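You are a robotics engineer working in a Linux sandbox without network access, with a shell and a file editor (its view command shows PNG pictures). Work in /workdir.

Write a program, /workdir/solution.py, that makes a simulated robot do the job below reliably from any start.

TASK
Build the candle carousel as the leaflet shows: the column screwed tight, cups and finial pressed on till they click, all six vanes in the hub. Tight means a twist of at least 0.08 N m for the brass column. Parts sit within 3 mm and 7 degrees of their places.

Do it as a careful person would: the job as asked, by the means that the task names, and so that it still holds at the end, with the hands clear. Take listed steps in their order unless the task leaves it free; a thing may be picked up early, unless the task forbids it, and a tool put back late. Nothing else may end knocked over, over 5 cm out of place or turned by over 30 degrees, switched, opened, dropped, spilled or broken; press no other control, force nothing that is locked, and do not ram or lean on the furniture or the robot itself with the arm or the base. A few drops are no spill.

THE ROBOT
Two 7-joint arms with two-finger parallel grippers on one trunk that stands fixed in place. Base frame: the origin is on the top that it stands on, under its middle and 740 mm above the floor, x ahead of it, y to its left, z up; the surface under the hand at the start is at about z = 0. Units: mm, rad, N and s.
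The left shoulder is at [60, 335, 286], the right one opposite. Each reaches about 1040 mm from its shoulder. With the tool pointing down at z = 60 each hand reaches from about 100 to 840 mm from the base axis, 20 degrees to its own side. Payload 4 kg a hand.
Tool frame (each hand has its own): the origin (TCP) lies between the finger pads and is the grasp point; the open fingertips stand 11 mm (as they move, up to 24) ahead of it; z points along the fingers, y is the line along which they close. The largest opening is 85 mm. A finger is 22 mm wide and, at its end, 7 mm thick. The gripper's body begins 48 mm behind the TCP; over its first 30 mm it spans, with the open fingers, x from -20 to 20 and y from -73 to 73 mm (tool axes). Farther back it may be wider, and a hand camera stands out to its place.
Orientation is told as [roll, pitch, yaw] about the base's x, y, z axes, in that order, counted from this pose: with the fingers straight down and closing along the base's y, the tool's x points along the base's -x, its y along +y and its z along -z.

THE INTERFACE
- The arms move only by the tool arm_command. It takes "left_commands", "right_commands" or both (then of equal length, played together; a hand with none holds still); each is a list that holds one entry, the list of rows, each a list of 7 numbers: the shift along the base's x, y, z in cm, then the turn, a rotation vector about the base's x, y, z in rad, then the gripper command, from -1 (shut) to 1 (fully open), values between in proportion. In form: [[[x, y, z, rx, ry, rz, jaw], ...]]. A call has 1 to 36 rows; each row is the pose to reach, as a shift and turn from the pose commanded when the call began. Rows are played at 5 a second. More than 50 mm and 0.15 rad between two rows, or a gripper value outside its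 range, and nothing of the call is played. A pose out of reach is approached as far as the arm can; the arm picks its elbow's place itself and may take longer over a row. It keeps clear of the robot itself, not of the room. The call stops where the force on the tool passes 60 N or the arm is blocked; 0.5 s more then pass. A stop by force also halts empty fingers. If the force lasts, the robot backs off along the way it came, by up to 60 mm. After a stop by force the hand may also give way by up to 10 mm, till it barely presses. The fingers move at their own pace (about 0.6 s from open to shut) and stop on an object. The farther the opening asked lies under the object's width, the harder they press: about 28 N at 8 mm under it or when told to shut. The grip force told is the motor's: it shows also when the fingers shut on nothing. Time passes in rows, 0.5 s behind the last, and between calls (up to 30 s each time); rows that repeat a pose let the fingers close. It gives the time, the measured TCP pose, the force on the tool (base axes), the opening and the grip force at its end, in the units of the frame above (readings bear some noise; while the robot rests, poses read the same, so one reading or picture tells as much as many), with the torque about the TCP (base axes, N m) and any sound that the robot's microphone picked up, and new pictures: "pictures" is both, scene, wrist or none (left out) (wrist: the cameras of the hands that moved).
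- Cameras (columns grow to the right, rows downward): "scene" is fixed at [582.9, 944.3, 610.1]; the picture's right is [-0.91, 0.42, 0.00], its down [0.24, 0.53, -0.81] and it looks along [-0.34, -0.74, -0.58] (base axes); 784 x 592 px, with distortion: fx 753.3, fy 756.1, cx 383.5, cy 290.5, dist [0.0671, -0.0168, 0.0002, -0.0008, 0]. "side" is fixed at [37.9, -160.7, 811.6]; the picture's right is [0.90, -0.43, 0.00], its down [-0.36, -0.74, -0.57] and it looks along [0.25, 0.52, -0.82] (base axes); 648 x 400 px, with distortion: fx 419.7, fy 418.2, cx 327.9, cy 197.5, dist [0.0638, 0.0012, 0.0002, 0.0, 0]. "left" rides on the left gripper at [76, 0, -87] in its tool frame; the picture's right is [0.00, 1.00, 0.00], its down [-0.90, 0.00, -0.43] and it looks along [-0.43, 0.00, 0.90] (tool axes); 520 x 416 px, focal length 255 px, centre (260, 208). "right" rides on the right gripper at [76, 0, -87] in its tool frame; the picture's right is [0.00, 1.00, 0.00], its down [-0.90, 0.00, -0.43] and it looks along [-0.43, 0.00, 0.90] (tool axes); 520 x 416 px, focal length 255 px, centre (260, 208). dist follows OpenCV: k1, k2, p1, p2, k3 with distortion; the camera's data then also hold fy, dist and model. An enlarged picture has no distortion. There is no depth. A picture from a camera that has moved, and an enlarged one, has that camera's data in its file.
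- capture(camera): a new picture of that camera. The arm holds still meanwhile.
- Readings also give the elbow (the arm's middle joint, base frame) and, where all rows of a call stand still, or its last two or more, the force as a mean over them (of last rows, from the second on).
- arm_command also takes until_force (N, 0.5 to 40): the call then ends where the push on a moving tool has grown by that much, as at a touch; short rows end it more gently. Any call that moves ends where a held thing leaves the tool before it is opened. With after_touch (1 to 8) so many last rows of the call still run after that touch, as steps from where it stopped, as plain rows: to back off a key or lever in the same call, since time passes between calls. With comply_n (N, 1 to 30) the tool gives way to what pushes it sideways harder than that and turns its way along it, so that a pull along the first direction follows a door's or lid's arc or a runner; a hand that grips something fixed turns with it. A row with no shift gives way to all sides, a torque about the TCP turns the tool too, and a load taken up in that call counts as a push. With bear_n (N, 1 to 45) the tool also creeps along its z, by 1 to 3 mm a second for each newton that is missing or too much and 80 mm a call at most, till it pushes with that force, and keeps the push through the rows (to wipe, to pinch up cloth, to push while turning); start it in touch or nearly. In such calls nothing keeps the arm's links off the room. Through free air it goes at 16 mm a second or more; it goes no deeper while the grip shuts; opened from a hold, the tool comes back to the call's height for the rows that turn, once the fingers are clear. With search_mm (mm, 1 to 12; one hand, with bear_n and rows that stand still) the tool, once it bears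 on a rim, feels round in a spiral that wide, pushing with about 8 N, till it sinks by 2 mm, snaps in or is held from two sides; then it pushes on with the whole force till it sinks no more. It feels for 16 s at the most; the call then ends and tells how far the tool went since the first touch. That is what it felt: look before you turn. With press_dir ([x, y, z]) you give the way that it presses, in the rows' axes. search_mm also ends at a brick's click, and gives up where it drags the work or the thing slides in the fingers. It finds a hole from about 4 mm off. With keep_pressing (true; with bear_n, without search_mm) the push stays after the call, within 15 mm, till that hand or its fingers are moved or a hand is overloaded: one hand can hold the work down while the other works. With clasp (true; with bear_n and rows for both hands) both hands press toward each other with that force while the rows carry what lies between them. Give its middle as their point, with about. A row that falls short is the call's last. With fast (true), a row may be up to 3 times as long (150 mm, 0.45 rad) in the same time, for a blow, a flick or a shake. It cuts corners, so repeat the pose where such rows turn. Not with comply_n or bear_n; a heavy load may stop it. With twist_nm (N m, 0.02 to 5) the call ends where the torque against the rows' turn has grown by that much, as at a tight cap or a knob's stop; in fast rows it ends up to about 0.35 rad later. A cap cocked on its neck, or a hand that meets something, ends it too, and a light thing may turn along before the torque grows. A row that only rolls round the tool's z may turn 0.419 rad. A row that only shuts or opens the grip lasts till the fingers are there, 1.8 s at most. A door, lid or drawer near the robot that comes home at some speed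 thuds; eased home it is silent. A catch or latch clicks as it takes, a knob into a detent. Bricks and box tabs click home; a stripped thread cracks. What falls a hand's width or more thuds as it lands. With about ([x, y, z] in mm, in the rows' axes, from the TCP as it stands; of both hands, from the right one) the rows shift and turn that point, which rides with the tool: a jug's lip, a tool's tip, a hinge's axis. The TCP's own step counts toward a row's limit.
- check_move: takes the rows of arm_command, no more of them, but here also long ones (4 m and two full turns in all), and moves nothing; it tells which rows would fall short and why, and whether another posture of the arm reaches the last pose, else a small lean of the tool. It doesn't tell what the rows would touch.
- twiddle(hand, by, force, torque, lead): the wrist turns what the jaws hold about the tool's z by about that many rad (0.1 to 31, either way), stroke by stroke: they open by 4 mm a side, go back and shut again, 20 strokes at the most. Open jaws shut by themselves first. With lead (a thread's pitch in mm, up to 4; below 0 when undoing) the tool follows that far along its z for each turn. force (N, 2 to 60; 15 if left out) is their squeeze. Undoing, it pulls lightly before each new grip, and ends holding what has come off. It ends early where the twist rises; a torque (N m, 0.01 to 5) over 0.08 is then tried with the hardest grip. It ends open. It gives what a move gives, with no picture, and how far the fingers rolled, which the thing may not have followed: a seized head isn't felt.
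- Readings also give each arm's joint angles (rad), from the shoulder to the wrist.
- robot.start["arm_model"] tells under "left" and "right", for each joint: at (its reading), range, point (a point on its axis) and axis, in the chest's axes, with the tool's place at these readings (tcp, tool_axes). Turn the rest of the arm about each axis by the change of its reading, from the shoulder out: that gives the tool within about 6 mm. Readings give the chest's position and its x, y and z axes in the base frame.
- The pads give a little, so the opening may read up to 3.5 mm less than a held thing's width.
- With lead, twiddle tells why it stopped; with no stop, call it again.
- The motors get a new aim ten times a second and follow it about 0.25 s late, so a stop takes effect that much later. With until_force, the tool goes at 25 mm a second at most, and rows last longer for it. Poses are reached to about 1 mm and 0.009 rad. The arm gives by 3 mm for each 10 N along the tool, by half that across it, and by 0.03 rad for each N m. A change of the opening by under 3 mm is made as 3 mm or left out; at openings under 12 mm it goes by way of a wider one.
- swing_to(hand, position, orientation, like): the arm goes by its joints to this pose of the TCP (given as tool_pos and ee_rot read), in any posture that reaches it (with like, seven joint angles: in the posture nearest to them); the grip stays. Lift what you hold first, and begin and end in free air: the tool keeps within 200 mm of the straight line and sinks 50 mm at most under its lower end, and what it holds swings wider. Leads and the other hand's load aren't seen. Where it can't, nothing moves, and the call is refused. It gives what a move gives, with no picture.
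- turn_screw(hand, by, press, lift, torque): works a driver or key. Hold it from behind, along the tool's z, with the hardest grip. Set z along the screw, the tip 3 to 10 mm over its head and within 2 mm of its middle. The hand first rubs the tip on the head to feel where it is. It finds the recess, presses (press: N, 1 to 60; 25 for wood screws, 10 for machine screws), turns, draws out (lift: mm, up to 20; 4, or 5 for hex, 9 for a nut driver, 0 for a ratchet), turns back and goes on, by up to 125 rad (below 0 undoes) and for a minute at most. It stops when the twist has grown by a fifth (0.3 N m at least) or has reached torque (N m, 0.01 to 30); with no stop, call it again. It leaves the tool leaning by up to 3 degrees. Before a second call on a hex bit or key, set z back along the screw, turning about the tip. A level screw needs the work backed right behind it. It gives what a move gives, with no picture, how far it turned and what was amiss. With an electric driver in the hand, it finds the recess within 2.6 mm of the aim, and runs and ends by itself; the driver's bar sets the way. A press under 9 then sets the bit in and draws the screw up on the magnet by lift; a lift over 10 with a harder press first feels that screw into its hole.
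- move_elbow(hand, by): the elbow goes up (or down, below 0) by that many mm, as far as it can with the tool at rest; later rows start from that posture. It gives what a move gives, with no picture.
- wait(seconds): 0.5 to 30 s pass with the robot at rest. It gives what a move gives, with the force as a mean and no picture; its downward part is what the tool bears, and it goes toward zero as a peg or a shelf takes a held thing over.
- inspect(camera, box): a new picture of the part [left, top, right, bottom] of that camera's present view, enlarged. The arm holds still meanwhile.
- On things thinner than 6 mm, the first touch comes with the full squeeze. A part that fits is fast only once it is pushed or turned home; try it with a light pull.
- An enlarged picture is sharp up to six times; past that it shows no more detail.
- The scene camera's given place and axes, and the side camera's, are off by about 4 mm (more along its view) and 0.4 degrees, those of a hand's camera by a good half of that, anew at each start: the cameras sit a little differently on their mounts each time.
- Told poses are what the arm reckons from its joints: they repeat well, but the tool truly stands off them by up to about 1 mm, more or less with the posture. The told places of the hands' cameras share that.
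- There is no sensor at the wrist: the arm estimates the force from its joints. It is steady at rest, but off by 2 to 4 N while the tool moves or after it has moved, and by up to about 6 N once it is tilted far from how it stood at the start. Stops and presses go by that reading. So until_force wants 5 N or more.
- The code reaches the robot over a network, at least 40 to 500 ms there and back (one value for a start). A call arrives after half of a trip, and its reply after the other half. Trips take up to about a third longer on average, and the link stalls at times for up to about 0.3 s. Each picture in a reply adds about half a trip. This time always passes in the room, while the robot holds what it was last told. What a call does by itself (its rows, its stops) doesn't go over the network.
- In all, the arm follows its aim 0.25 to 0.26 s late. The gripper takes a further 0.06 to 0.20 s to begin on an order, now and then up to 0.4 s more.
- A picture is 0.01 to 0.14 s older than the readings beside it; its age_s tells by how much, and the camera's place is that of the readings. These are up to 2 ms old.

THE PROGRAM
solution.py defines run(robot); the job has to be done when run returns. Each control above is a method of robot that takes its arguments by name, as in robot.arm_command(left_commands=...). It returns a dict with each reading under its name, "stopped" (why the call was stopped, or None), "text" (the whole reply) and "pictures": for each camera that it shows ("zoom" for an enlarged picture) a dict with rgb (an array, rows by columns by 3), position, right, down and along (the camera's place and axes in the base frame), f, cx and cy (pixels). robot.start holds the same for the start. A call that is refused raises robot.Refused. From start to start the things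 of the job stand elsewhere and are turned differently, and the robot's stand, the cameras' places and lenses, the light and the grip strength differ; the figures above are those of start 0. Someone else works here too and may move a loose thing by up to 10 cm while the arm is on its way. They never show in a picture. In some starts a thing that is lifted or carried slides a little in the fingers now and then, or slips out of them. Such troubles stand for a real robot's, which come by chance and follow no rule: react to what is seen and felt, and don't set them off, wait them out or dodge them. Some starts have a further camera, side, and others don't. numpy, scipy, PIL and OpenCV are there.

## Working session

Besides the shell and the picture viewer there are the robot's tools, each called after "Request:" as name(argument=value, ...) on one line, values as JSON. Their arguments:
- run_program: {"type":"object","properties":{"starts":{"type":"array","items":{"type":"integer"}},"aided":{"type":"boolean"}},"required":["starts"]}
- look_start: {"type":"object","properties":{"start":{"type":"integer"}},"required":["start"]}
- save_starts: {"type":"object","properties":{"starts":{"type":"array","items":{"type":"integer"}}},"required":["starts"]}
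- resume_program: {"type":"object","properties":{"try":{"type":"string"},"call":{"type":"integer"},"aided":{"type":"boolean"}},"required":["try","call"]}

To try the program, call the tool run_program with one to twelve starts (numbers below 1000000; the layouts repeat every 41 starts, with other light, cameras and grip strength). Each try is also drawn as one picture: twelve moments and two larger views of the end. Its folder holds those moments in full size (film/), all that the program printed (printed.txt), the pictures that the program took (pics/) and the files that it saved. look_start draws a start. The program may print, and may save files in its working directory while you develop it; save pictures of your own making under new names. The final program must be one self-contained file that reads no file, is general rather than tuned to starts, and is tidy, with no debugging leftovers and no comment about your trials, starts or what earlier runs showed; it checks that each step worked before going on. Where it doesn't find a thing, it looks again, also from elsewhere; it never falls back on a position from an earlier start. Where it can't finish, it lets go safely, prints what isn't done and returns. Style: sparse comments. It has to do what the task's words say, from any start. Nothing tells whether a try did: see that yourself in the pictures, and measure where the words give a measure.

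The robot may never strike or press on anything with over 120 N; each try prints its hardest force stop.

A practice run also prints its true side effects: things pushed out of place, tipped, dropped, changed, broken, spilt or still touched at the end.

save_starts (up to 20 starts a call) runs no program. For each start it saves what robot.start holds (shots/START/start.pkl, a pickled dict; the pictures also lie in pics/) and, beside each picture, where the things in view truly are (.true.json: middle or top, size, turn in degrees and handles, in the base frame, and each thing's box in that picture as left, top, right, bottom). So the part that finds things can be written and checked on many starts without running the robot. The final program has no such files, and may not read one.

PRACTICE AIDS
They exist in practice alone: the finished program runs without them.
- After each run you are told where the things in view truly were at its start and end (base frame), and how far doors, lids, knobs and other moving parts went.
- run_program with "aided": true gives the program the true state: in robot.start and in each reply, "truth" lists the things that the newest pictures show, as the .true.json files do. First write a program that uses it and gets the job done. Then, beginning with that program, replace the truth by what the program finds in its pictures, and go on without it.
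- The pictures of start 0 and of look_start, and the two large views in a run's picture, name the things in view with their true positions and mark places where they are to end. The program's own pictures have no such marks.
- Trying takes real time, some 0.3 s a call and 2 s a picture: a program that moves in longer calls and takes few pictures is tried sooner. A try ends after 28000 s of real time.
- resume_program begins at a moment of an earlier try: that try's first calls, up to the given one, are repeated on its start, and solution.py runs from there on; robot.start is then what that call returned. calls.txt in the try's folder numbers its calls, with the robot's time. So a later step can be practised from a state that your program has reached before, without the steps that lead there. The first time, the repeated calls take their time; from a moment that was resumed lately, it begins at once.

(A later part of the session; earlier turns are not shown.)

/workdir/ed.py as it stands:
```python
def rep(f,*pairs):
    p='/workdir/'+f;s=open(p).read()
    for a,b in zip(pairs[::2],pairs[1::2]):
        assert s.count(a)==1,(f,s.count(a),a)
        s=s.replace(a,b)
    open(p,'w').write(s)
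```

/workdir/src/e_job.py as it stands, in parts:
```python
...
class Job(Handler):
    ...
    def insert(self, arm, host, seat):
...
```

```bash
cd /workdir; ls; wc -l src/*; diff -r src src_v24; cat /tmp/j4.py
```

```text
build.py
dev.py
e1.py
e2.py
e3.py
e4.py
e5.py
ed.py
fake.py
geo.py
hook.py
lib0.py
mont.py
pics
replay.py
runs
shots
solution.py
src
src_v17
src_v20
src_v21
src_v22
src_v23
src_v24
start0
t1.py
t10.py
t11.py
t2.py
t3.py
t4.py
t5.py
t6.py
t7.py
t8.py
t9.py
t_base.py
t_c.py
t_e.py
t_f.py
t_g.py
t_hand.py
t_l2.py
t_load.py
t_log.py
t_m.py
t_r.py
t_s.py
t_s2.py
t_shapes.py
t_v.py
tmp
  284 src/a_shapes.py
  339 src/b_sight.py
  229 src/c_arm.py
  293 src/d_bench.py
  736 src/e_job.py
 1881 total
diff -r src/c_arm.py src_v24/c_arm.py
6d5
< LAST_JOINT_END = 3.02
131,135d129
<     def last_joint(self, poses):
<         """The last joint's angles on a way, with the elbow up; a nearly straight wrist may change sides."""
<         angles = [bearing(self.forearm(pose) @ pose[:3, :3]) for pose in poses if self.bend(pose)[0] > .3]
<         return np.unwrap([self.joints[6], *angles], period=np.pi)[1:]
< 
137,141c131,133
<         legs = list(zip((self.pose, *goals), goals))
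<         if (abs(self.last_joint([p for leg in legs for p in self.way(*leg)])) > LAST_JOINT_END).any():
<             return False
<         rows = self.rows([p for leg in legs for p in self.way(*leg, 90, .5)])
<         return 'every row is in reach' in self.robot.check_move(**{f'{self.side}_commands': [rows]})['text']
---
>         poses = [p for a, b in zip((self.pose, *goals), goals) for p in self.way(a, b, 90, .5)]
>         reply = self.robot.check_move(**{f'{self.side}_commands': [self.rows(poses)]})
>         return 'every row is in reach' in reply['text']
164,172d155
<             if poses and self.elbow_out() > 200 and abs(self.joints[6]) > LAST_JOINT_END:
<                 raise Mishap(f'the {self.side} wrist can turn no further')
< 
<     def elbow_out(self):
<         return abs((self.elbow - self.shoulder) @ unit(np.cross(UP, self.wrist(self.pose))))
< 
<     def wound_up(self):
<         """Whether the last joint is at its end or the first one, with the hand empty, is near its own."""
<         return abs(self.joints[6]) > LAST_JOINT_END or not self.load and abs(self.joints[0] - self.home[0]) > 1.7
175c158
<         if self.elbow_out() > 70:
---
>         if abs((self.elbow - self.shoulder) @ unit(np.cross(UP, self.wrist(self.pose)))) > 70:
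diff -r src/d_bench.py src_v24/d_bench.py
290c290
<         if not self.confirm(picture, thing, .27 if thing is self.base else .38, spread=(5, 5, 0, 0, 0, spin),
---
>         if not self.confirm(picture, thing, .38, spread=(5, 5, 0, 0, 0, spin),
diff -r src/e_job.py src_v24/e_job.py
424,425d423
<             if arm.wound_up():
<                 self.park(arm, afresh=True)
428a427,429
>             # Close to its own axis the arm may wind itself up to the end of its first joint.
>             if not arm.load and abs(arm.joints[0] - arm.home[0]) > 1.7:
>                 self.park(arm, afresh=True)
exec(open('/workdir/replay.py').read())
np.set_printoptions(precision=2,suppress=True,linewidth=200)
class A(Arm):
    def __init__(s,side): s.side=side;s.load=None;s.sounds='';s.shoulder=np.array([60,330 if side=='left' else -330,286.])
tot=bad=0
for d in sorted(glob.glob('/workdir/runs/02[24]_start*')):
    try: log,st=pickle.load(open(d+'/record.pkl','rb'))
    except Exception: continue
    last=None
    for i,(n,kw,r) in enumerate(log):
        if isinstance(r,str): continue
        if n=='check_move' and 'every row' in r['text']:
            side='left' if 'left_commands' in kw else 'right';a=A(side);a.note(last)
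            P=[a.pose]+[shift(*np.array(q[:3])*10+a.pose[:3,3])@turn(*q[3:6])@frame(axes=a.pose[:3,:3]) for q in kw[side+'_commands'][0]]
            j=a.last_joint([p for x,y in zip(P,P[1:]) for p in a.way(x,y)]);tot+=1
            if (abs(j)>3.02).any():
                bad+=1;nx=[log[k][2] for k in range(i+1,min(len(log),i+9)) if log[k][0]=='arm_command' and side+'_commands' in log[k][1]] if log[i+1][0]!='check_move' else []
                print(d[-12:],i,side[0],np.array(a.joints[4:]),f'max {j[abs(j).argmax()]:.2f} end {j[-1]:.2f} slants {slant(P[0]):.2f} {slant(P[-1]):.2f}',[q[side+'_joint angles'][6] for q in nx])
        if 'left_joint angles' in r: last=r
print(tot,bad)
```

```bash
cd /workdir; cat src/c_arm.py
```

```text
# ---------------------------------------------------------------- arms

UPPER_ARM, FOREARM, WRIST = 420.8, 314.3, 309.5
LAST_JOINT_END = 3.02


class Mishap(Exception):
    """Something went wrong that a fresh look, near that place, and another go may mend."""

    def __init__(self, text, near=None):
        super().__init__(text)
        self.near = near


def tool_pose(point, yaw, lean=0):
    return shift(*point) @ turn(z=yaw) @ FINGERS_DOWN @ turn(y=lean)


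def lean_and_yaw(pose):
    lean = between(-UP, pose[:3, 2])
    return lean, bearing(-(turn(*-lean) @ pose)[:3, 0])


def slant(pose):
    """How far the fingers point away from straight down."""
    return np.pi - tilt(pose)


def backed(tool, part):
    """The tool drawn back along its axis till the fingertips are clear of the part."""
    nearest = min(apply(inv(tool), member.corners())[:, 2].min() for member in part.family())
    return tool @ shift(z=min(nearest - 38, -30))


class Arm:
    def __init__(self, robot, side):
        self.robot, self.side, start = robot, side, robot.start
        joints = start['arm_model'][side]['point']
        self.shoulder = np.add(start['chest position'], [*joints[0][:2], joints[1][2]])
        self.asked, self.load, self.sounds, self.misses = 85, None, '', 0
        self.note(start)
        self.lens, self.home = start['pictures'][side], self.joints
        self.mount = inv(self.pose) @ camera_pose(self.lens)
        self.calibrated = self.staying = False

    def note(self, reply):
        axes = Rotation.from_euler('xyz', reply[f'{self.side}_ee_rot']).as_matrix()
        self.pose = frame(reply[f'{self.side}_tool_pos'], axes) @ FINGERS_DOWN
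        self.opening, self.elbow = reply[f'{self.side}_opening'], np.array(reply[f'{self.side}_elbow'])
        self.joints, self.clock = list(reply[f'{self.side}_joint angles']), reply['clock']
        self.sounds += str(reply.get('heard', ''))
        if self.load and (self.opening < self.held_at / 3 or 'left the tool' in (reply['stopped'] or '')):
            part, self.load = self.held()[0], None
            raise Mishap(f'the {part.shape.name} slipped out of the fingers', part.middle)
        return reply

    def hold(self, thing):
        self.load, self.held_at, self.misses = Thing(thing.shape, inv(self.pose) @ thing.pose), self.opening, 0

    def held(self, pose=None):
        pose = self.pose if pose is None else pose
        return [Thing(self.load.shape, pose @ self.load.pose)] if self.load else []

    def wrist(self, pose):
        return apply(pose, (0, 0, -WRIST)) - self.shoulder

    def forearm(self, pose):
        """The direction from the elbow to the wrist, with the elbow up."""
        wrist = self.wrist(pose)
        dip = np.arccos(np.clip((FOREARM ** 2 + wrist @ wrist - UPPER_ARM ** 2) / (2 * FOREARM * norm(wrist)), -1, 1))
        return np.cos(dip) * unit(wrist) + np.sin(dip) * np.cross(unit(np.cross(UP, wrist)), unit(wrist))

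    def limbs(self, pose, opening):
        wrist, limbs = apply(pose, (0, 0, -WRIST)), [Thing(hand(round(opening), True), pose)]
        if wrist[2] < 360:
            limbs.append(Thing(LOWER_ARM, shift(*wrist) @ turn(*between(UP, -self.forearm(pose)))))
        return limbs

    def bend(self, pose):
        """By how much the wrist bends, and to which side; 0 is the usual side, toward the shoulder."""
        forearm, side = self.forearm(pose), unit(np.cross(UP, self.wrist(pose)))
        return np.arccos(forearm @ pose[:3, 2]), bearing([np.cross(side, forearm) @ pose[:3, 2], side @ pose[:3, 2]])

    def roll(self, pose):
        """How far the last joint stands from the middle of its range."""
        return wrap(lean_and_yaw(pose)[1] - bearing(self.wrist(pose)) - np.pi)

    def slack(self, point):
        """How far inside the arm's reach a point lies, with the fingers down."""
        span = norm(point + WRIST * UP - self.shoulder)
        return min(span - 249, 724 - span)

    def reaches(self, pose, most_roll=160 * DEG):
        return (249 < norm(self.wrist(pose)) < 724 and abs(self.roll(pose)) <= most_roll
                and self.bend(pose)[0] < 114 * DEG)

    def mark(self, tool, opening, clearance, back=40, lift=20):
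        """Rates a pose of the hand by the room round it and behind it; below 0 it is of no use."""
        poses = [tool, tool @ shift(z=-back)]
        if not all(map(self.reaches, (*poses, shift(z=lift) @ tool))) or Thing(hand(round(opening)), tool).bottom() < 1:
            return -99
        room = min(clearance(*self.limbs(p, opening)) for p in poses[:1 + bool(back)])
        return min(room, 12) - 1 - abs(self.roll(tool)) / 3

    def strain(self, pose):
        """How far the arm is from the middle of its ranges."""
        bend, side = self.bend(pose)
        return norm([self.roll(pose) / 2.5, (norm(self.wrist(pose)) - 490) / 200, bend - .9, side / 1.6]) ** 2

    def way(self, a, b, step=40, angle=.13):
        """Poses from a to b; the hand turns the way round that its last joint allows."""
        (lean_a, yaw_a), (lean_b, yaw_b) = lean_and_yaw(a), lean_and_yaw(b)
        yaw = wrap(yaw_b - yaw_a)
        if abs(yaw) > .2:
            yaw = self.roll(b) - self.roll(a) + wrap(bearing(self.wrist(b)) - bearing(self.wrist(a)))
        move, lean = b[:3, 3] - a[:3, 3], lean_b - lean_a
        count = int(max(norm(move) / step, (abs(yaw) + norm(lean)) / angle)) + 1
        return [shift(*a[:3, 3] + t * move) @ turn(*lean_a + t * lean) @ turn(z=yaw_a + t * yaw) @ FINGERS_DOWN
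                for t in np.arange(1, count + 1) / count]

    def rows(self, poses):
        turns = Rotation.from_matrix([p[:3, :3] @ self.pose[:3, :3].T for p in poses]).as_rotvec()
        for k in range(1, len(turns)):
            if norm(turns[k] - turns[k - 1]) > np.pi:
                turns[k] -= 2 * np.pi * unit(turns[k])
        shifts = [(p[:3, 3] - self.pose[:3, 3]) / 10 for p in poses]
        return np.c_[shifts, turns, np.full(len(poses), self.asked / 42.5 - 1)].tolist()

    def last_joint(self, poses):
        """The last joint's angles on a way, with the elbow up; a nearly straight wrist may change sides."""
        angles = [bearing(self.forearm(pose) @ pose[:3, :3]) for pose in poses if self.bend(pose)[0] > .3]
        return np.unwrap([self.joints[6], *angles], period=np.pi)[1:]

    def allows(self, *goals):
        legs = list(zip((self.pose, *goals), goals))
        if (abs(self.last_joint([p for leg in legs for p in self.way(*leg)])) > LAST_JOINT_END).any():
            return False
        rows = self.rows([p for leg in legs for p in self.way(*leg, 90, .5)])
        return 'every row is in reach' in self.robot.check_move(**{f'{self.side}_commands': [rows]})['text']

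    def play(self, poses, **options):
        """Runs through the poses; tells why the arm was stopped, if it was."""
        while poses:
            rows = list(takewhile(lambda row: norm(row[3:6]) < 3, self.rows(poses[:36])))
            reply = self.note(self.robot.arm_command(**{f'{self.side}_commands': [rows]}, **options))
            if reply['stopped']:
                return reply['stopped']
            poses = poses[len(rows):]

    def move(self, *goals, step=None):
        """Goes through the goals. Where the wrist changes sides the elbow swings out, so it is raised on the way."""
        step = step or (25 if self.load else 40)
        poses = [p for a, b in zip((self.pose, *goals), goals) if a is not b for p in [*self.way(a, b, step), b]]
        while poses:
            swing = abs(wrap(np.diff([self.bend(pose)[1] for pose in (self.pose, *poses)]))).cumsum()
            count = max(2, np.searchsorted(swing, .7))
            stopped, poses = self.play(poses[:count]), poses[count:]
            if stopped or poses:
                self.raise_elbow()
            if stopped:
                raise Mishap(f'the {self.side} arm was stopped: {stopped}')
            if poses and self.elbow_out() > 200 and abs(self.joints[6]) > LAST_JOINT_END:
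                raise Mishap(f'the {self.side} wrist can turn no further')

    def elbow_out(self):
        return abs((self.elbow - self.shoulder) @ unit(np.cross(UP, self.wrist(self.pose))))

    def wound_up(self):
        """Whether the last joint is at its end or the first one, with the hand empty, is near its own."""
        return abs(self.joints[6]) > LAST_JOINT_END or not self.load and abs(self.joints[0] - self.home[0]) > 1.7

    def raise_elbow(self):
        if self.elbow_out() > 70:
            self.note(self.robot.move_elbow(hand=self.side, by=200))

    def swing(self, goal):
        """Goes to the goal by the joints, into the usual posture."""
        angles = Rotation.from_matrix((goal @ FINGERS_DOWN)[:3, :3]).as_euler('xyz').tolist()
        with suppress(self.robot.Refused):
            self.note(self.robot.swing_to(hand=self.side, position=goal[:3, 3].tolist(), orientation=angles,
                                          like=self.home))

    def error(self, goal):
        """How far the fingertips are from where they should be."""
        return norm(apply(self.pose, (0, 0, 30)) - apply(goal, (0, 0, 30)))

    def settle(self, goal):
        for _ in range(4):
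            self.move(goal, step=20)
            if self.error(goal) < .45:
                break

    def feel(self, goal, force, step=4):
        """Goes to the goal unless it touches something first."""
        return bool(self.play([*self.way(self.pose, goal, step), goal], until_force=force))

    def grip(self, opening):
        self.asked = opening
        if opening:
            self.load = None
        self.play([self.pose])

    def picture(self, data, pose):
        picture = Picture(data, pose @ self.mount)
        picture.cover = [Thing(fingers(round(self.opening)), pose), *self.held(pose)]
        return picture

    def look(self, points=None, margin=8):
        """A picture of the hand's camera, enlarged round the points."""
        if points is None:
            return self.picture(self.robot.capture(camera=self.side)['pictures'][self.side], self.pose)
        whole = self.picture(self.lens, self.pose)
        pixels = np.clip(whole.project(points), 0, whole.extent)
        half = np.ptp(pixels, axis=0) / 2 + margin * whole.scale(np.mean(points, 0))
        half = whole.extent * np.clip((half / whole.extent).max(), .11, .5)
        middle = np.clip((pixels.min(0) + pixels.max(0)) / 2, half, whole.extent - half)
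        corners = [int(round(v)) for v in (*middle - half, *middle + half)]
        return self.picture(self.robot.inspect(camera=self.side, box=corners)['pictures']['zoom'], self.pose)

    def calibrate(self):
        """Finds where the camera truly sits, from the pads in its picture."""
        pads = Thing(pad_sides(85.2), self.pose)
        picture = self.look(pads.corners())
        picture.cover = []
        seen, agrees = measure(picture, pads, (), (8, 7, 9, 0, 0, 0), (3, 3, 3, 0, 0, 0), self.pose[:3, :3])
        if agrees > .6:
            self.mount, self.calibrated = inv(seen) @ self.pose @ self.mount, True
```

```bash
cd /workdir; cat > /tmp/e.py <<'EOF'
import sys; sys.path.insert(0,'/workdir')
from ed import rep
rep('src/c_arm.py', """        return np.unwrap([self.joints[6], *angles], period=np.pi)[1:]
""", """        return np.unwrap([self.joints[6] * (-1 if self.side == 'left' else 1), *angles], period=np.pi)[1:]
""")
EOF
python /tmp/e.py; python build.py dev; python /tmp/j4.py | cut -c1-200 | tail -40; grep -n "last_joint\|joints" fake.py
```

```text
2086 lines
/022_start22 477 l [-0.05  1.11 -2.27] max -3.05 end -3.05 slants 0.00 0.79 []
s/022_start4 467 l [ 0.01  1.1  -1.55] max -3.49 end -3.49 slants 0.00 0.89 []
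s/022_start4 485 l [ 0.01  1.32 -0.1 ] max -3.43 end -3.43 slants 0.78 0.89 [1.077, 2.51, 2.646, 2.646, 2.627]
s/022_start4 493 l [-0.36  0.45  2.63] max -3.19 end 1.56 slants 0.89 0.00 []
s/022_start4 494 l [-0.36  0.45  2.63] max -3.19 end 1.56 slants 0.89 0.00 [2.45, 2.45, -0.297]
s/022_start9 260 l [-0.01  0.37  0.74] max -3.12 end -3.12 slants 0.01 0.79 []
s/022_start9 274 l [-0.31  1.35  0.13] max -3.08 end -3.08 slants 0.79 0.79 [2.234, 2.684, 2.705, 2.707, 2.67]
s/022_start9 302 l [ 0.13  1.13 -2.13] max -3.40 end -3.40 slants 0.01 0.79 []
s/022_start9 328 l [-0.55  0.41  2.63] max -3.09 end 2.13 slants 0.79 0.00 []
s/022_start9 329 l [-0.55  0.41  2.63] max -3.09 end 2.13 slants 0.79 0.00 [2.391, 2.391, -0.969, -1.382]
024_start101 408 l [-1.5  0.6  2.8] max -6.40 end -6.40 slants 0.79 0.79 [3.058, 3.061, 3.054, 3.06]
024_start101 419 l [-1.89  1.84  3.06] max -3.63 end -3.53 slants 0.66 0.79 []
024_start101 420 l [-1.89  1.84  3.06] max -3.61 end -3.55 slants 0.66 0.79 [2.868, 2.258, 1.377, 0.641, 0.641]
024_start110 392 l [-0.01  1.16 -2.19] max -3.17 end -3.17 slants 0.00 0.79 []
024_start110 413 l [-1.2   0.12  2.82] max -3.43 end -3.41 slants 0.78 0.79 [2.525, 1.991, 1.262, 0.344, 0.344, 0.382]
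2087 15
31:        a,P=s.poses(side,rows);s.put(a,P[-1]);j=a.last_joint(P);s.st[side+'_joint angles']=a.joints[:6]+[j[-1] if len(j) else a.joints[6]];op=(rows[-1][6]+1)*42.5;s.st[side+'_opening']=op or s.width;s.st['clock']+=len(rows)/5+.7
```

```bash
cd /workdir; cat src/d_bench.py
```

```text
# ---------------------------------------------------------------- what is on the table

COUNTS = {BASE: 1, COLUMN: 1, CUP: 3, CANDLE: 3, HUB: 1, FINIAL: 1, VANE: 6}
RACKED = {CANDLE: shift(z=5), VANE: shift(z=8) @ turn(y=2 * DEG)}

VIEWS = {'left': [(290, 450, 360, -45, -12), (375, 535, 360, -45, -12), (330, 470, 330, -135, 0),
                  (480, 480, 330, -60, 0), (400, 400, 350, -225, 0), (330, 280, 340, -135, 0)],
         'right': [(170, 110, 280, -135, 0), (120, 110, 240, -45, 0), (250, 160, 330, -225, 0)]}
PARKING = {'left': tool_pose((350, 600, 340), -45 * DEG), 'right': tool_pose((190, -110, 360), -90 * DEG)}


class Bench:
    """Keeps track of the things on the table and moves the hands among them."""

    def __init__(self, robot):
        self.left, self.right = self.arms = Arm(robot, 'left'), Arm(robot, 'right')
        self.fixtures = [Thing(PEDESTAL, shift(*arm.shoulder[:2])) for arm in self.arms]
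        self.loose, self.racks, self.leaflet, self.ground = [], [], None, None
        self.base, self.hint, self.chance = Thing(BASE, np.eye(4)), None, np.random.default_rng(0)

    def things(self, but=()):
        known = [member for thing in self.loose for member in thing.family()]
        return [t for t in known + self.racks + self.fixtures + [self.leaflet] if t and t not in but]

    def other(self, arm):
        return self.right if arm is self.left else self.left

    def missing(self, shape):
        known = self.loose + self.base.family()[1:] + self.left.held() + self.right.held()
        return COUNTS[shape] - sum(thing.shape is shape for thing in known)

    def screens(self, thing):
        """What may hide parts of the thing."""
        foot = thing.pose[:3, 3]
        racked = thing.shape in RACKED and tilt(thing.pose) < .1 and 2 < foot[2] < 12
        near = [t for t in self.things(but=[thing]) if norm(t.middle - thing.middle) < 200]
        return near + ([rack(foot, foot + thing.pose[:3, 1] / 100)] if racked else [])

    # ------------------------------------------------------------ moving

    def room(self, but=(), extra=()):
        """A function that tells how far some bodies stay from everything else."""
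        points = np.vstack([t.skin() for t in self.things([self.leaflet, *but]) + list(extra)])

        def clearance(*bodies):
            gaps = [body.gap(points) for body in bodies]
            if self.leaflet:
                # Behind the leaflet there may be a wall.
                gaps += [self.leaflet.gap(body.skin()) - 4 for body in bodies]
                gaps += [apply(inv(self.leaflet.pose), body.corners())[:, 0].min() - EASEL.low[0] for body in bodies]
            return min(gaps)
        return clearance

    def route(self, arm, goal, opening, then=(), but=()):
        """The corners of the shortest way to the goal that is clear and in reach, or None."""
        other = self.other(arm)
        if goal is not PARKING[arm.side] and not other.staying:
            self.park(other)
        clearance = self.room(but, [Thing(hand(round(other.opening)), other.pose), *other.held()])

        def gap(pose, width=opening):
            if not arm.reaches(pose, np.pi):
                return -99
            bodies = arm.limbs(pose, width) + arm.held(pose)
            return min(clearance(*bodies), *(body.bottom() + 7 for body in bodies))

        def exits(pose, width, most=9):
            least, found = min(most, gap(pose, width) - 2), [(0, pose)]
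            inward = unit(1.2 * UP - unit(arm.wrist(pose) * (1, 1, 0)))
            for way in [UP] + [-pose[:3, 2]] * int(slant(pose) > .1) + [inward] * int(norm(arm.wrist(pose)) > 480):
                steps = ((far, shift(*far * way) @ pose) for far in (12, 25, 38, 55, 75, 95, 120, 145, 170, 200, 230))
                found += list(takewhile(lambda step: gap(step[1], width) > least, steps))[::2]
            found = [step for step in found if min(gap(step[1]), gap(step[1], width)) > 9]
            if self.hint is None or not found:
                return found
            return [step for step in found if step[1][2, 3] >= min(225, max(s[1][2, 3] for s in found))]

        if gap(goal) < -2:
            return None
        starts = exits(arm.pose, arm.opening) or exits(arm.pose, arm.opening, -2)
        pairs = sorted(product(starts, exits(goal, opening)), key=lambda pair: pair[0][0] + pair[1][0])
        clear = ([a, b, goal] for (_, a), (_, b) in pairs if all(gap(p) > 9 for p in arm.way(a, b, 15, .15)))
        picks = islice(clear, 0, 99 if goal is PARKING[arm.side] else 24, 3)
        return next((corners for corners in picks if arm.allows(*corners, *then)), None)

    def travel(self, arm, goal, opening=None):
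        width = arm.opening if opening is None else opening
        corners = self.route(arm, goal, width)
        if not corners:
            self.park(arm, afresh=True)
            corners = self.route(arm, goal, width)
        if not corners:
            raise Mishap(f'the {arm.side} hand has no clear way')
        if opening not in (None, arm.asked):
            arm.move(corners.pop(0))
            arm.grip(opening)
        arm.move(*corners)
        arm.raise_elbow()
        if arm.error(goal) > 1.5:
            arm.move(goal)
        if arm.error(goal) > 8:
            raise Mishap(f'the {arm.side} hand fell short')

    def parked(self, arm):
        return arm.error(PARKING[arm.side]) < 30

    def park(self, arm, afresh=False):
        """Takes the arm out of the way; where no straight way will do, by its joints and high up."""
        goal = PARKING[arm.side]
        if self.parked(arm) and not afresh:
            return
        arm.raise_elbow()
        corners = self.route(arm, goal, arm.opening)
        if corners:
            arm.move(*corners)
        else:
            top = shift(*-60 * arm.pose[:3, 2]) @ arm.pose
            arm.move(top, shift(*-80 * unit(arm.wrist(top)[:2]), max(0, 380 - top[2, 3])) @ top)
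        if arm.pose[2, 3] > 300 and (not corners or abs(np.subtract(arm.joints, arm.home)).max() > 1):
            arm.swing(goal)
        if not self.parked(arm):
            raise Mishap(f'the {arm.side} hand has no clear way')
        arm.raise_elbow()

    # ------------------------------------------------------------ looking

    def rounds(self, *arms):
        return [(arm, tool_pose((x, y, z), yaw * DEG, lean * DEG))
                for arm in arms for x, y, z, yaw, lean in VIEWS[arm.side]]

    def views_of(self, point):
        """Arms and poses that look at a place from four sides."""
        for side in np.array([135, -45, 45, -135]) * DEG:
            pose = shift(*point[:2]) @ turn(z=side) @ tool_pose((45, 0, 255), np.pi)
            for arm in sorted(self.arms, key=self.parked):
                if not arm.load and arm.mark(pose, 85, self.room(), 0, 0) > 8 and self.route(arm, pose, 85):
                    yield arm, pose
                    break

    def view(self, arm, pose):
        self.travel(arm, pose, None if arm.load else 85)
        if not arm.calibrated and not arm.load:
            arm.calibrate()
        return arm.look()

    def survey(self):
        """Finds the leaflet, the parts and the stretch of table that they stand on."""
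        for arm in self.arms:
            arm.move(shift(z=max(0, 360 - arm.pose[2, 3])) @ arm.pose)
        for arm in reversed(self.arms):
            arm.move(PARKING[arm.side])
            arm.raise_elbow()
            arm.home = arm.joints
        pictures = []
        for arm, pose in self.rounds(self.left):
            pictures.append(self.view(arm, pose))
            self.leaflet = find_leaflet(pictures) if len(pictures) > 1 else None
            if self.leaflet:
                break
        shapes = [shape for shape in COUNTS if shape is not VANE]
        self.take_in(self.left, pictures[-1], shapes)
        self.search(shapes, self.rounds(self.left, self.right))
        self.search([VANE], self.rounds(self.right, self.left))
        if len(self.loose) < 5:
            raise Mishap('the parts are not in sight')
        self.ground = ConvexHull([thing.middle[:2] for thing in self.loose]).equations

    def search(self, shapes, views):
        """Goes through the views till all parts of these shapes are known."""
        views = iter(views)
        while any(map(self.missing, shapes)) and (view := next(views, None)):
            picture = self.view(*view)
            self.take_in(view[0], picture, shapes)
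            if self.hint is not None:
                self.find_strays(view[0], picture, [shape for shape in shapes if shape is not BASE])

    def take_in(self, arm, picture, shapes):
        """Forgets what is no longer in its place, and adds the missing parts that stand upright in the picture."""
        for thing in list(self.loose):
            others = self.screens(thing)
            if picture.shows(thing.skin(), others).mean() > .6 and fill(picture, thing, others) < .1:
                self.loose.remove(thing)
        hidden = picture.silhouette(picture.cover + self.things()).astype(np.float32)
        found, closeups = [], []
        for shape in filter(self.missing, shapes):
            rest = RACKED.get(shape, np.eye(4))
            visible = shape.above(20 - rest[2, 3]) if shape in RACKED else shape
            found += [(score, Thing(shape, thing.pose)) for score, thing in
                      sightings(picture, visible, rest, (shape is VANE) * 2 * np.pi, hidden)[:self.missing(shape) * 2 + 4]]
        for _, thing in sorted(found, key=lambda f: -f[0]):
            skin = thing.skin()
            if not self.missing(thing.shape) or any(t.gap(skin) < -1 for t in self.things(but=self.racks)):
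                continue
            if thing.shape in RACKED and self.hint is not None and all(r.gap(skin) > 0 for r in self.racks):
                continue
            if picture.shows(skin).mean() > .6:
                closeup = next((c for c in closeups if (abs(c.project(skin) / c.extent - .5) < .48).all()
                                and c.scale(thing.middle) * thing.shape.size > 35), None)
                if closeup is None:
                    closeups.append(closeup := arm.look(skin, 25))
                self.add(closeup, thing)

    def add(self, picture, thing):
        if thing.shape is BASE:
            self.base.move_to(shift(*thing.pose[:2, 3]) @ turn(z=bearing(self.base.pose[:3, 0])))
            thing = self.base
        least = .45 if self.hint is None or thing is self.base else .55
        if not self.confirm(picture, thing, least, spread=(7, 7, 0, 0, 0, .25 if thing.shape is VANE else np.pi)):
            return
        if thing is self.base:
            turns = [Thing(thing.whole().shape, thing.pose @ turn(z=k * BASE.period)) for k in range(3)]
            thing.move_to(max(turns, key=lambda t: agreement(picture, t) + .04 * (t is turns[0])).pose)
        if fill(picture, thing, self.screens(thing)) > .15:
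            for other in self.loose:
                if thing.shape in RACKED and other.shape is thing.shape and apart(thing.pose, other.pose) < 70:
                    self.racks.append(rack(other.pose[:3, 3], thing.pose[:3, 3]))
            self.loose.append(thing)

    def stations(self, arm, point):
        """Two more poses to look at a point from, roughly square to each other from where the hand is."""
        around, clearance = point + ring(25, 0, 8), self.room()

        def merit(offset):
            pose = shift(*offset) @ arm.pose
            return arm.picture(arm.lens, pose).shows(around, self.things()).sum() - norm(pose[:3, 3] - point) / 300

        offsets = [offset for offset in sorted(ring(100, 0, 12), key=merit, reverse=True)
                   if arm.mark(shift(*offset) @ arm.pose, 85, clearance, 0, 0) > 8]
        square = [offset for offset in offsets if abs(unit(offset) @ unit(offsets[0])) < .6]
        return [pose for pose in (shift(*offset) @ arm.pose for offset in offsets[:1] + square[:1]) if arm.allows(pose)]

    def find_strays(self, arm, picture, shapes):
        """Measures, from three sides, what has the colour of a missing part and lies anyhow."""
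        spots = [(shape, pixel, picture.at_height(pixel, 10))
                 for shape in filter(self.missing, shapes) for pixel in patches(picture, shape, self.things())]
        spots = sorted(spots, key=lambda spot: norm(spot[2][:2] - self.hint[:2]))[:3]
        stations = self.stations(arm, spots[0][2]) if spots else []
        if not stations:
            return

        def closeup(shape, point):
            return arm.look([point], 1.5 * shape.size + 10)

        firsts = [closeup(shape, point) for shape, _, point in spots]
        second, leads = self.view(arm, stations[0]), []
        for (shape, pixel, _), first in zip(spots, firsts):
            if again := patches(second, shape, self.things()):
                points, miss = triangulate(picture, [pixel], second, again)
                miss[abs(points[:, 2] - 100) > 125] = 99
                if miss.min() < shape.size / 2:
                    middle = points[miss.argmin()]
                    leads.append((shape, middle, [first, closeup(shape, middle)]))
        if leads and stations[1:]:
            self.travel(arm, stations[1])
        for shape, middle, pictures in leads:
            if self.missing(shape):
                pictures += [closeup(shape, middle) for _ in stations[1:]]
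                thing, agrees = free_fit(pictures, shape, middle, self.things())
                if agrees > .42 and all(norm(t.middle - thing.middle) > 6 for t in self.things()):
                    self.adopt(thing, np.mean([picture.eye for picture in pictures], 0))

    def adopt(self, thing, eye):
        """Notes a stray part, set exactly on the table, a rack or the base if it nearly is."""
        resting = norm(to_rest(thing)) * thing.shape.size < 4
        settled, ray = nudge(thing, [0, 0, 0, *to_rest(thing) * resting]), thing.middle - eye
        thing.doubt = 1
        for level in (0, 20):
            if abs(settled.bottom() - level) < 4.5:
                thing = nudge(settled, [*ray * (level - settled.bottom()) / ray[2], 0, 0, 0])
                thing.doubt = .2 if resting else .6
        self.loose.append(thing)

    def confirm(self, picture, thing, least, **how):
        """Measures the thing in the picture; False if it is not there."""
        model, others = thing, self.screens(thing)
        if thing is self.base:
            model, others = thing.whole(), [t for t in others if t not in thing.family(but=HUB)]
        pose, agrees = measure(picture, model, others, **how)
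        if agrees > least:
            thing.move_to(pose)
        return agrees > least

    def check(self, arm, thing, picture=None):
        """Measures a thing from close by."""
        picture = picture or arm.look(thing.corners())
        wobble = .05 * (1 if thing.shape is HUB and thing not in self.loose else thing.doubt)
        spin = np.pi if thing.shape is HUB and tilt(thing.pose) < .12 else .1
        if not self.confirm(picture, thing, .27 if thing is self.base else .38, spread=(5, 5, 0, 0, 0, spin),
                            sigma=(5, 5, 2.5 * thing.doubt, wobble, wobble, .2)):
            self.loose.remove(thing if thing in self.loose else self.base)
            raise Mishap(f'the {thing.shape.name} is not where it was', thing.middle)
```

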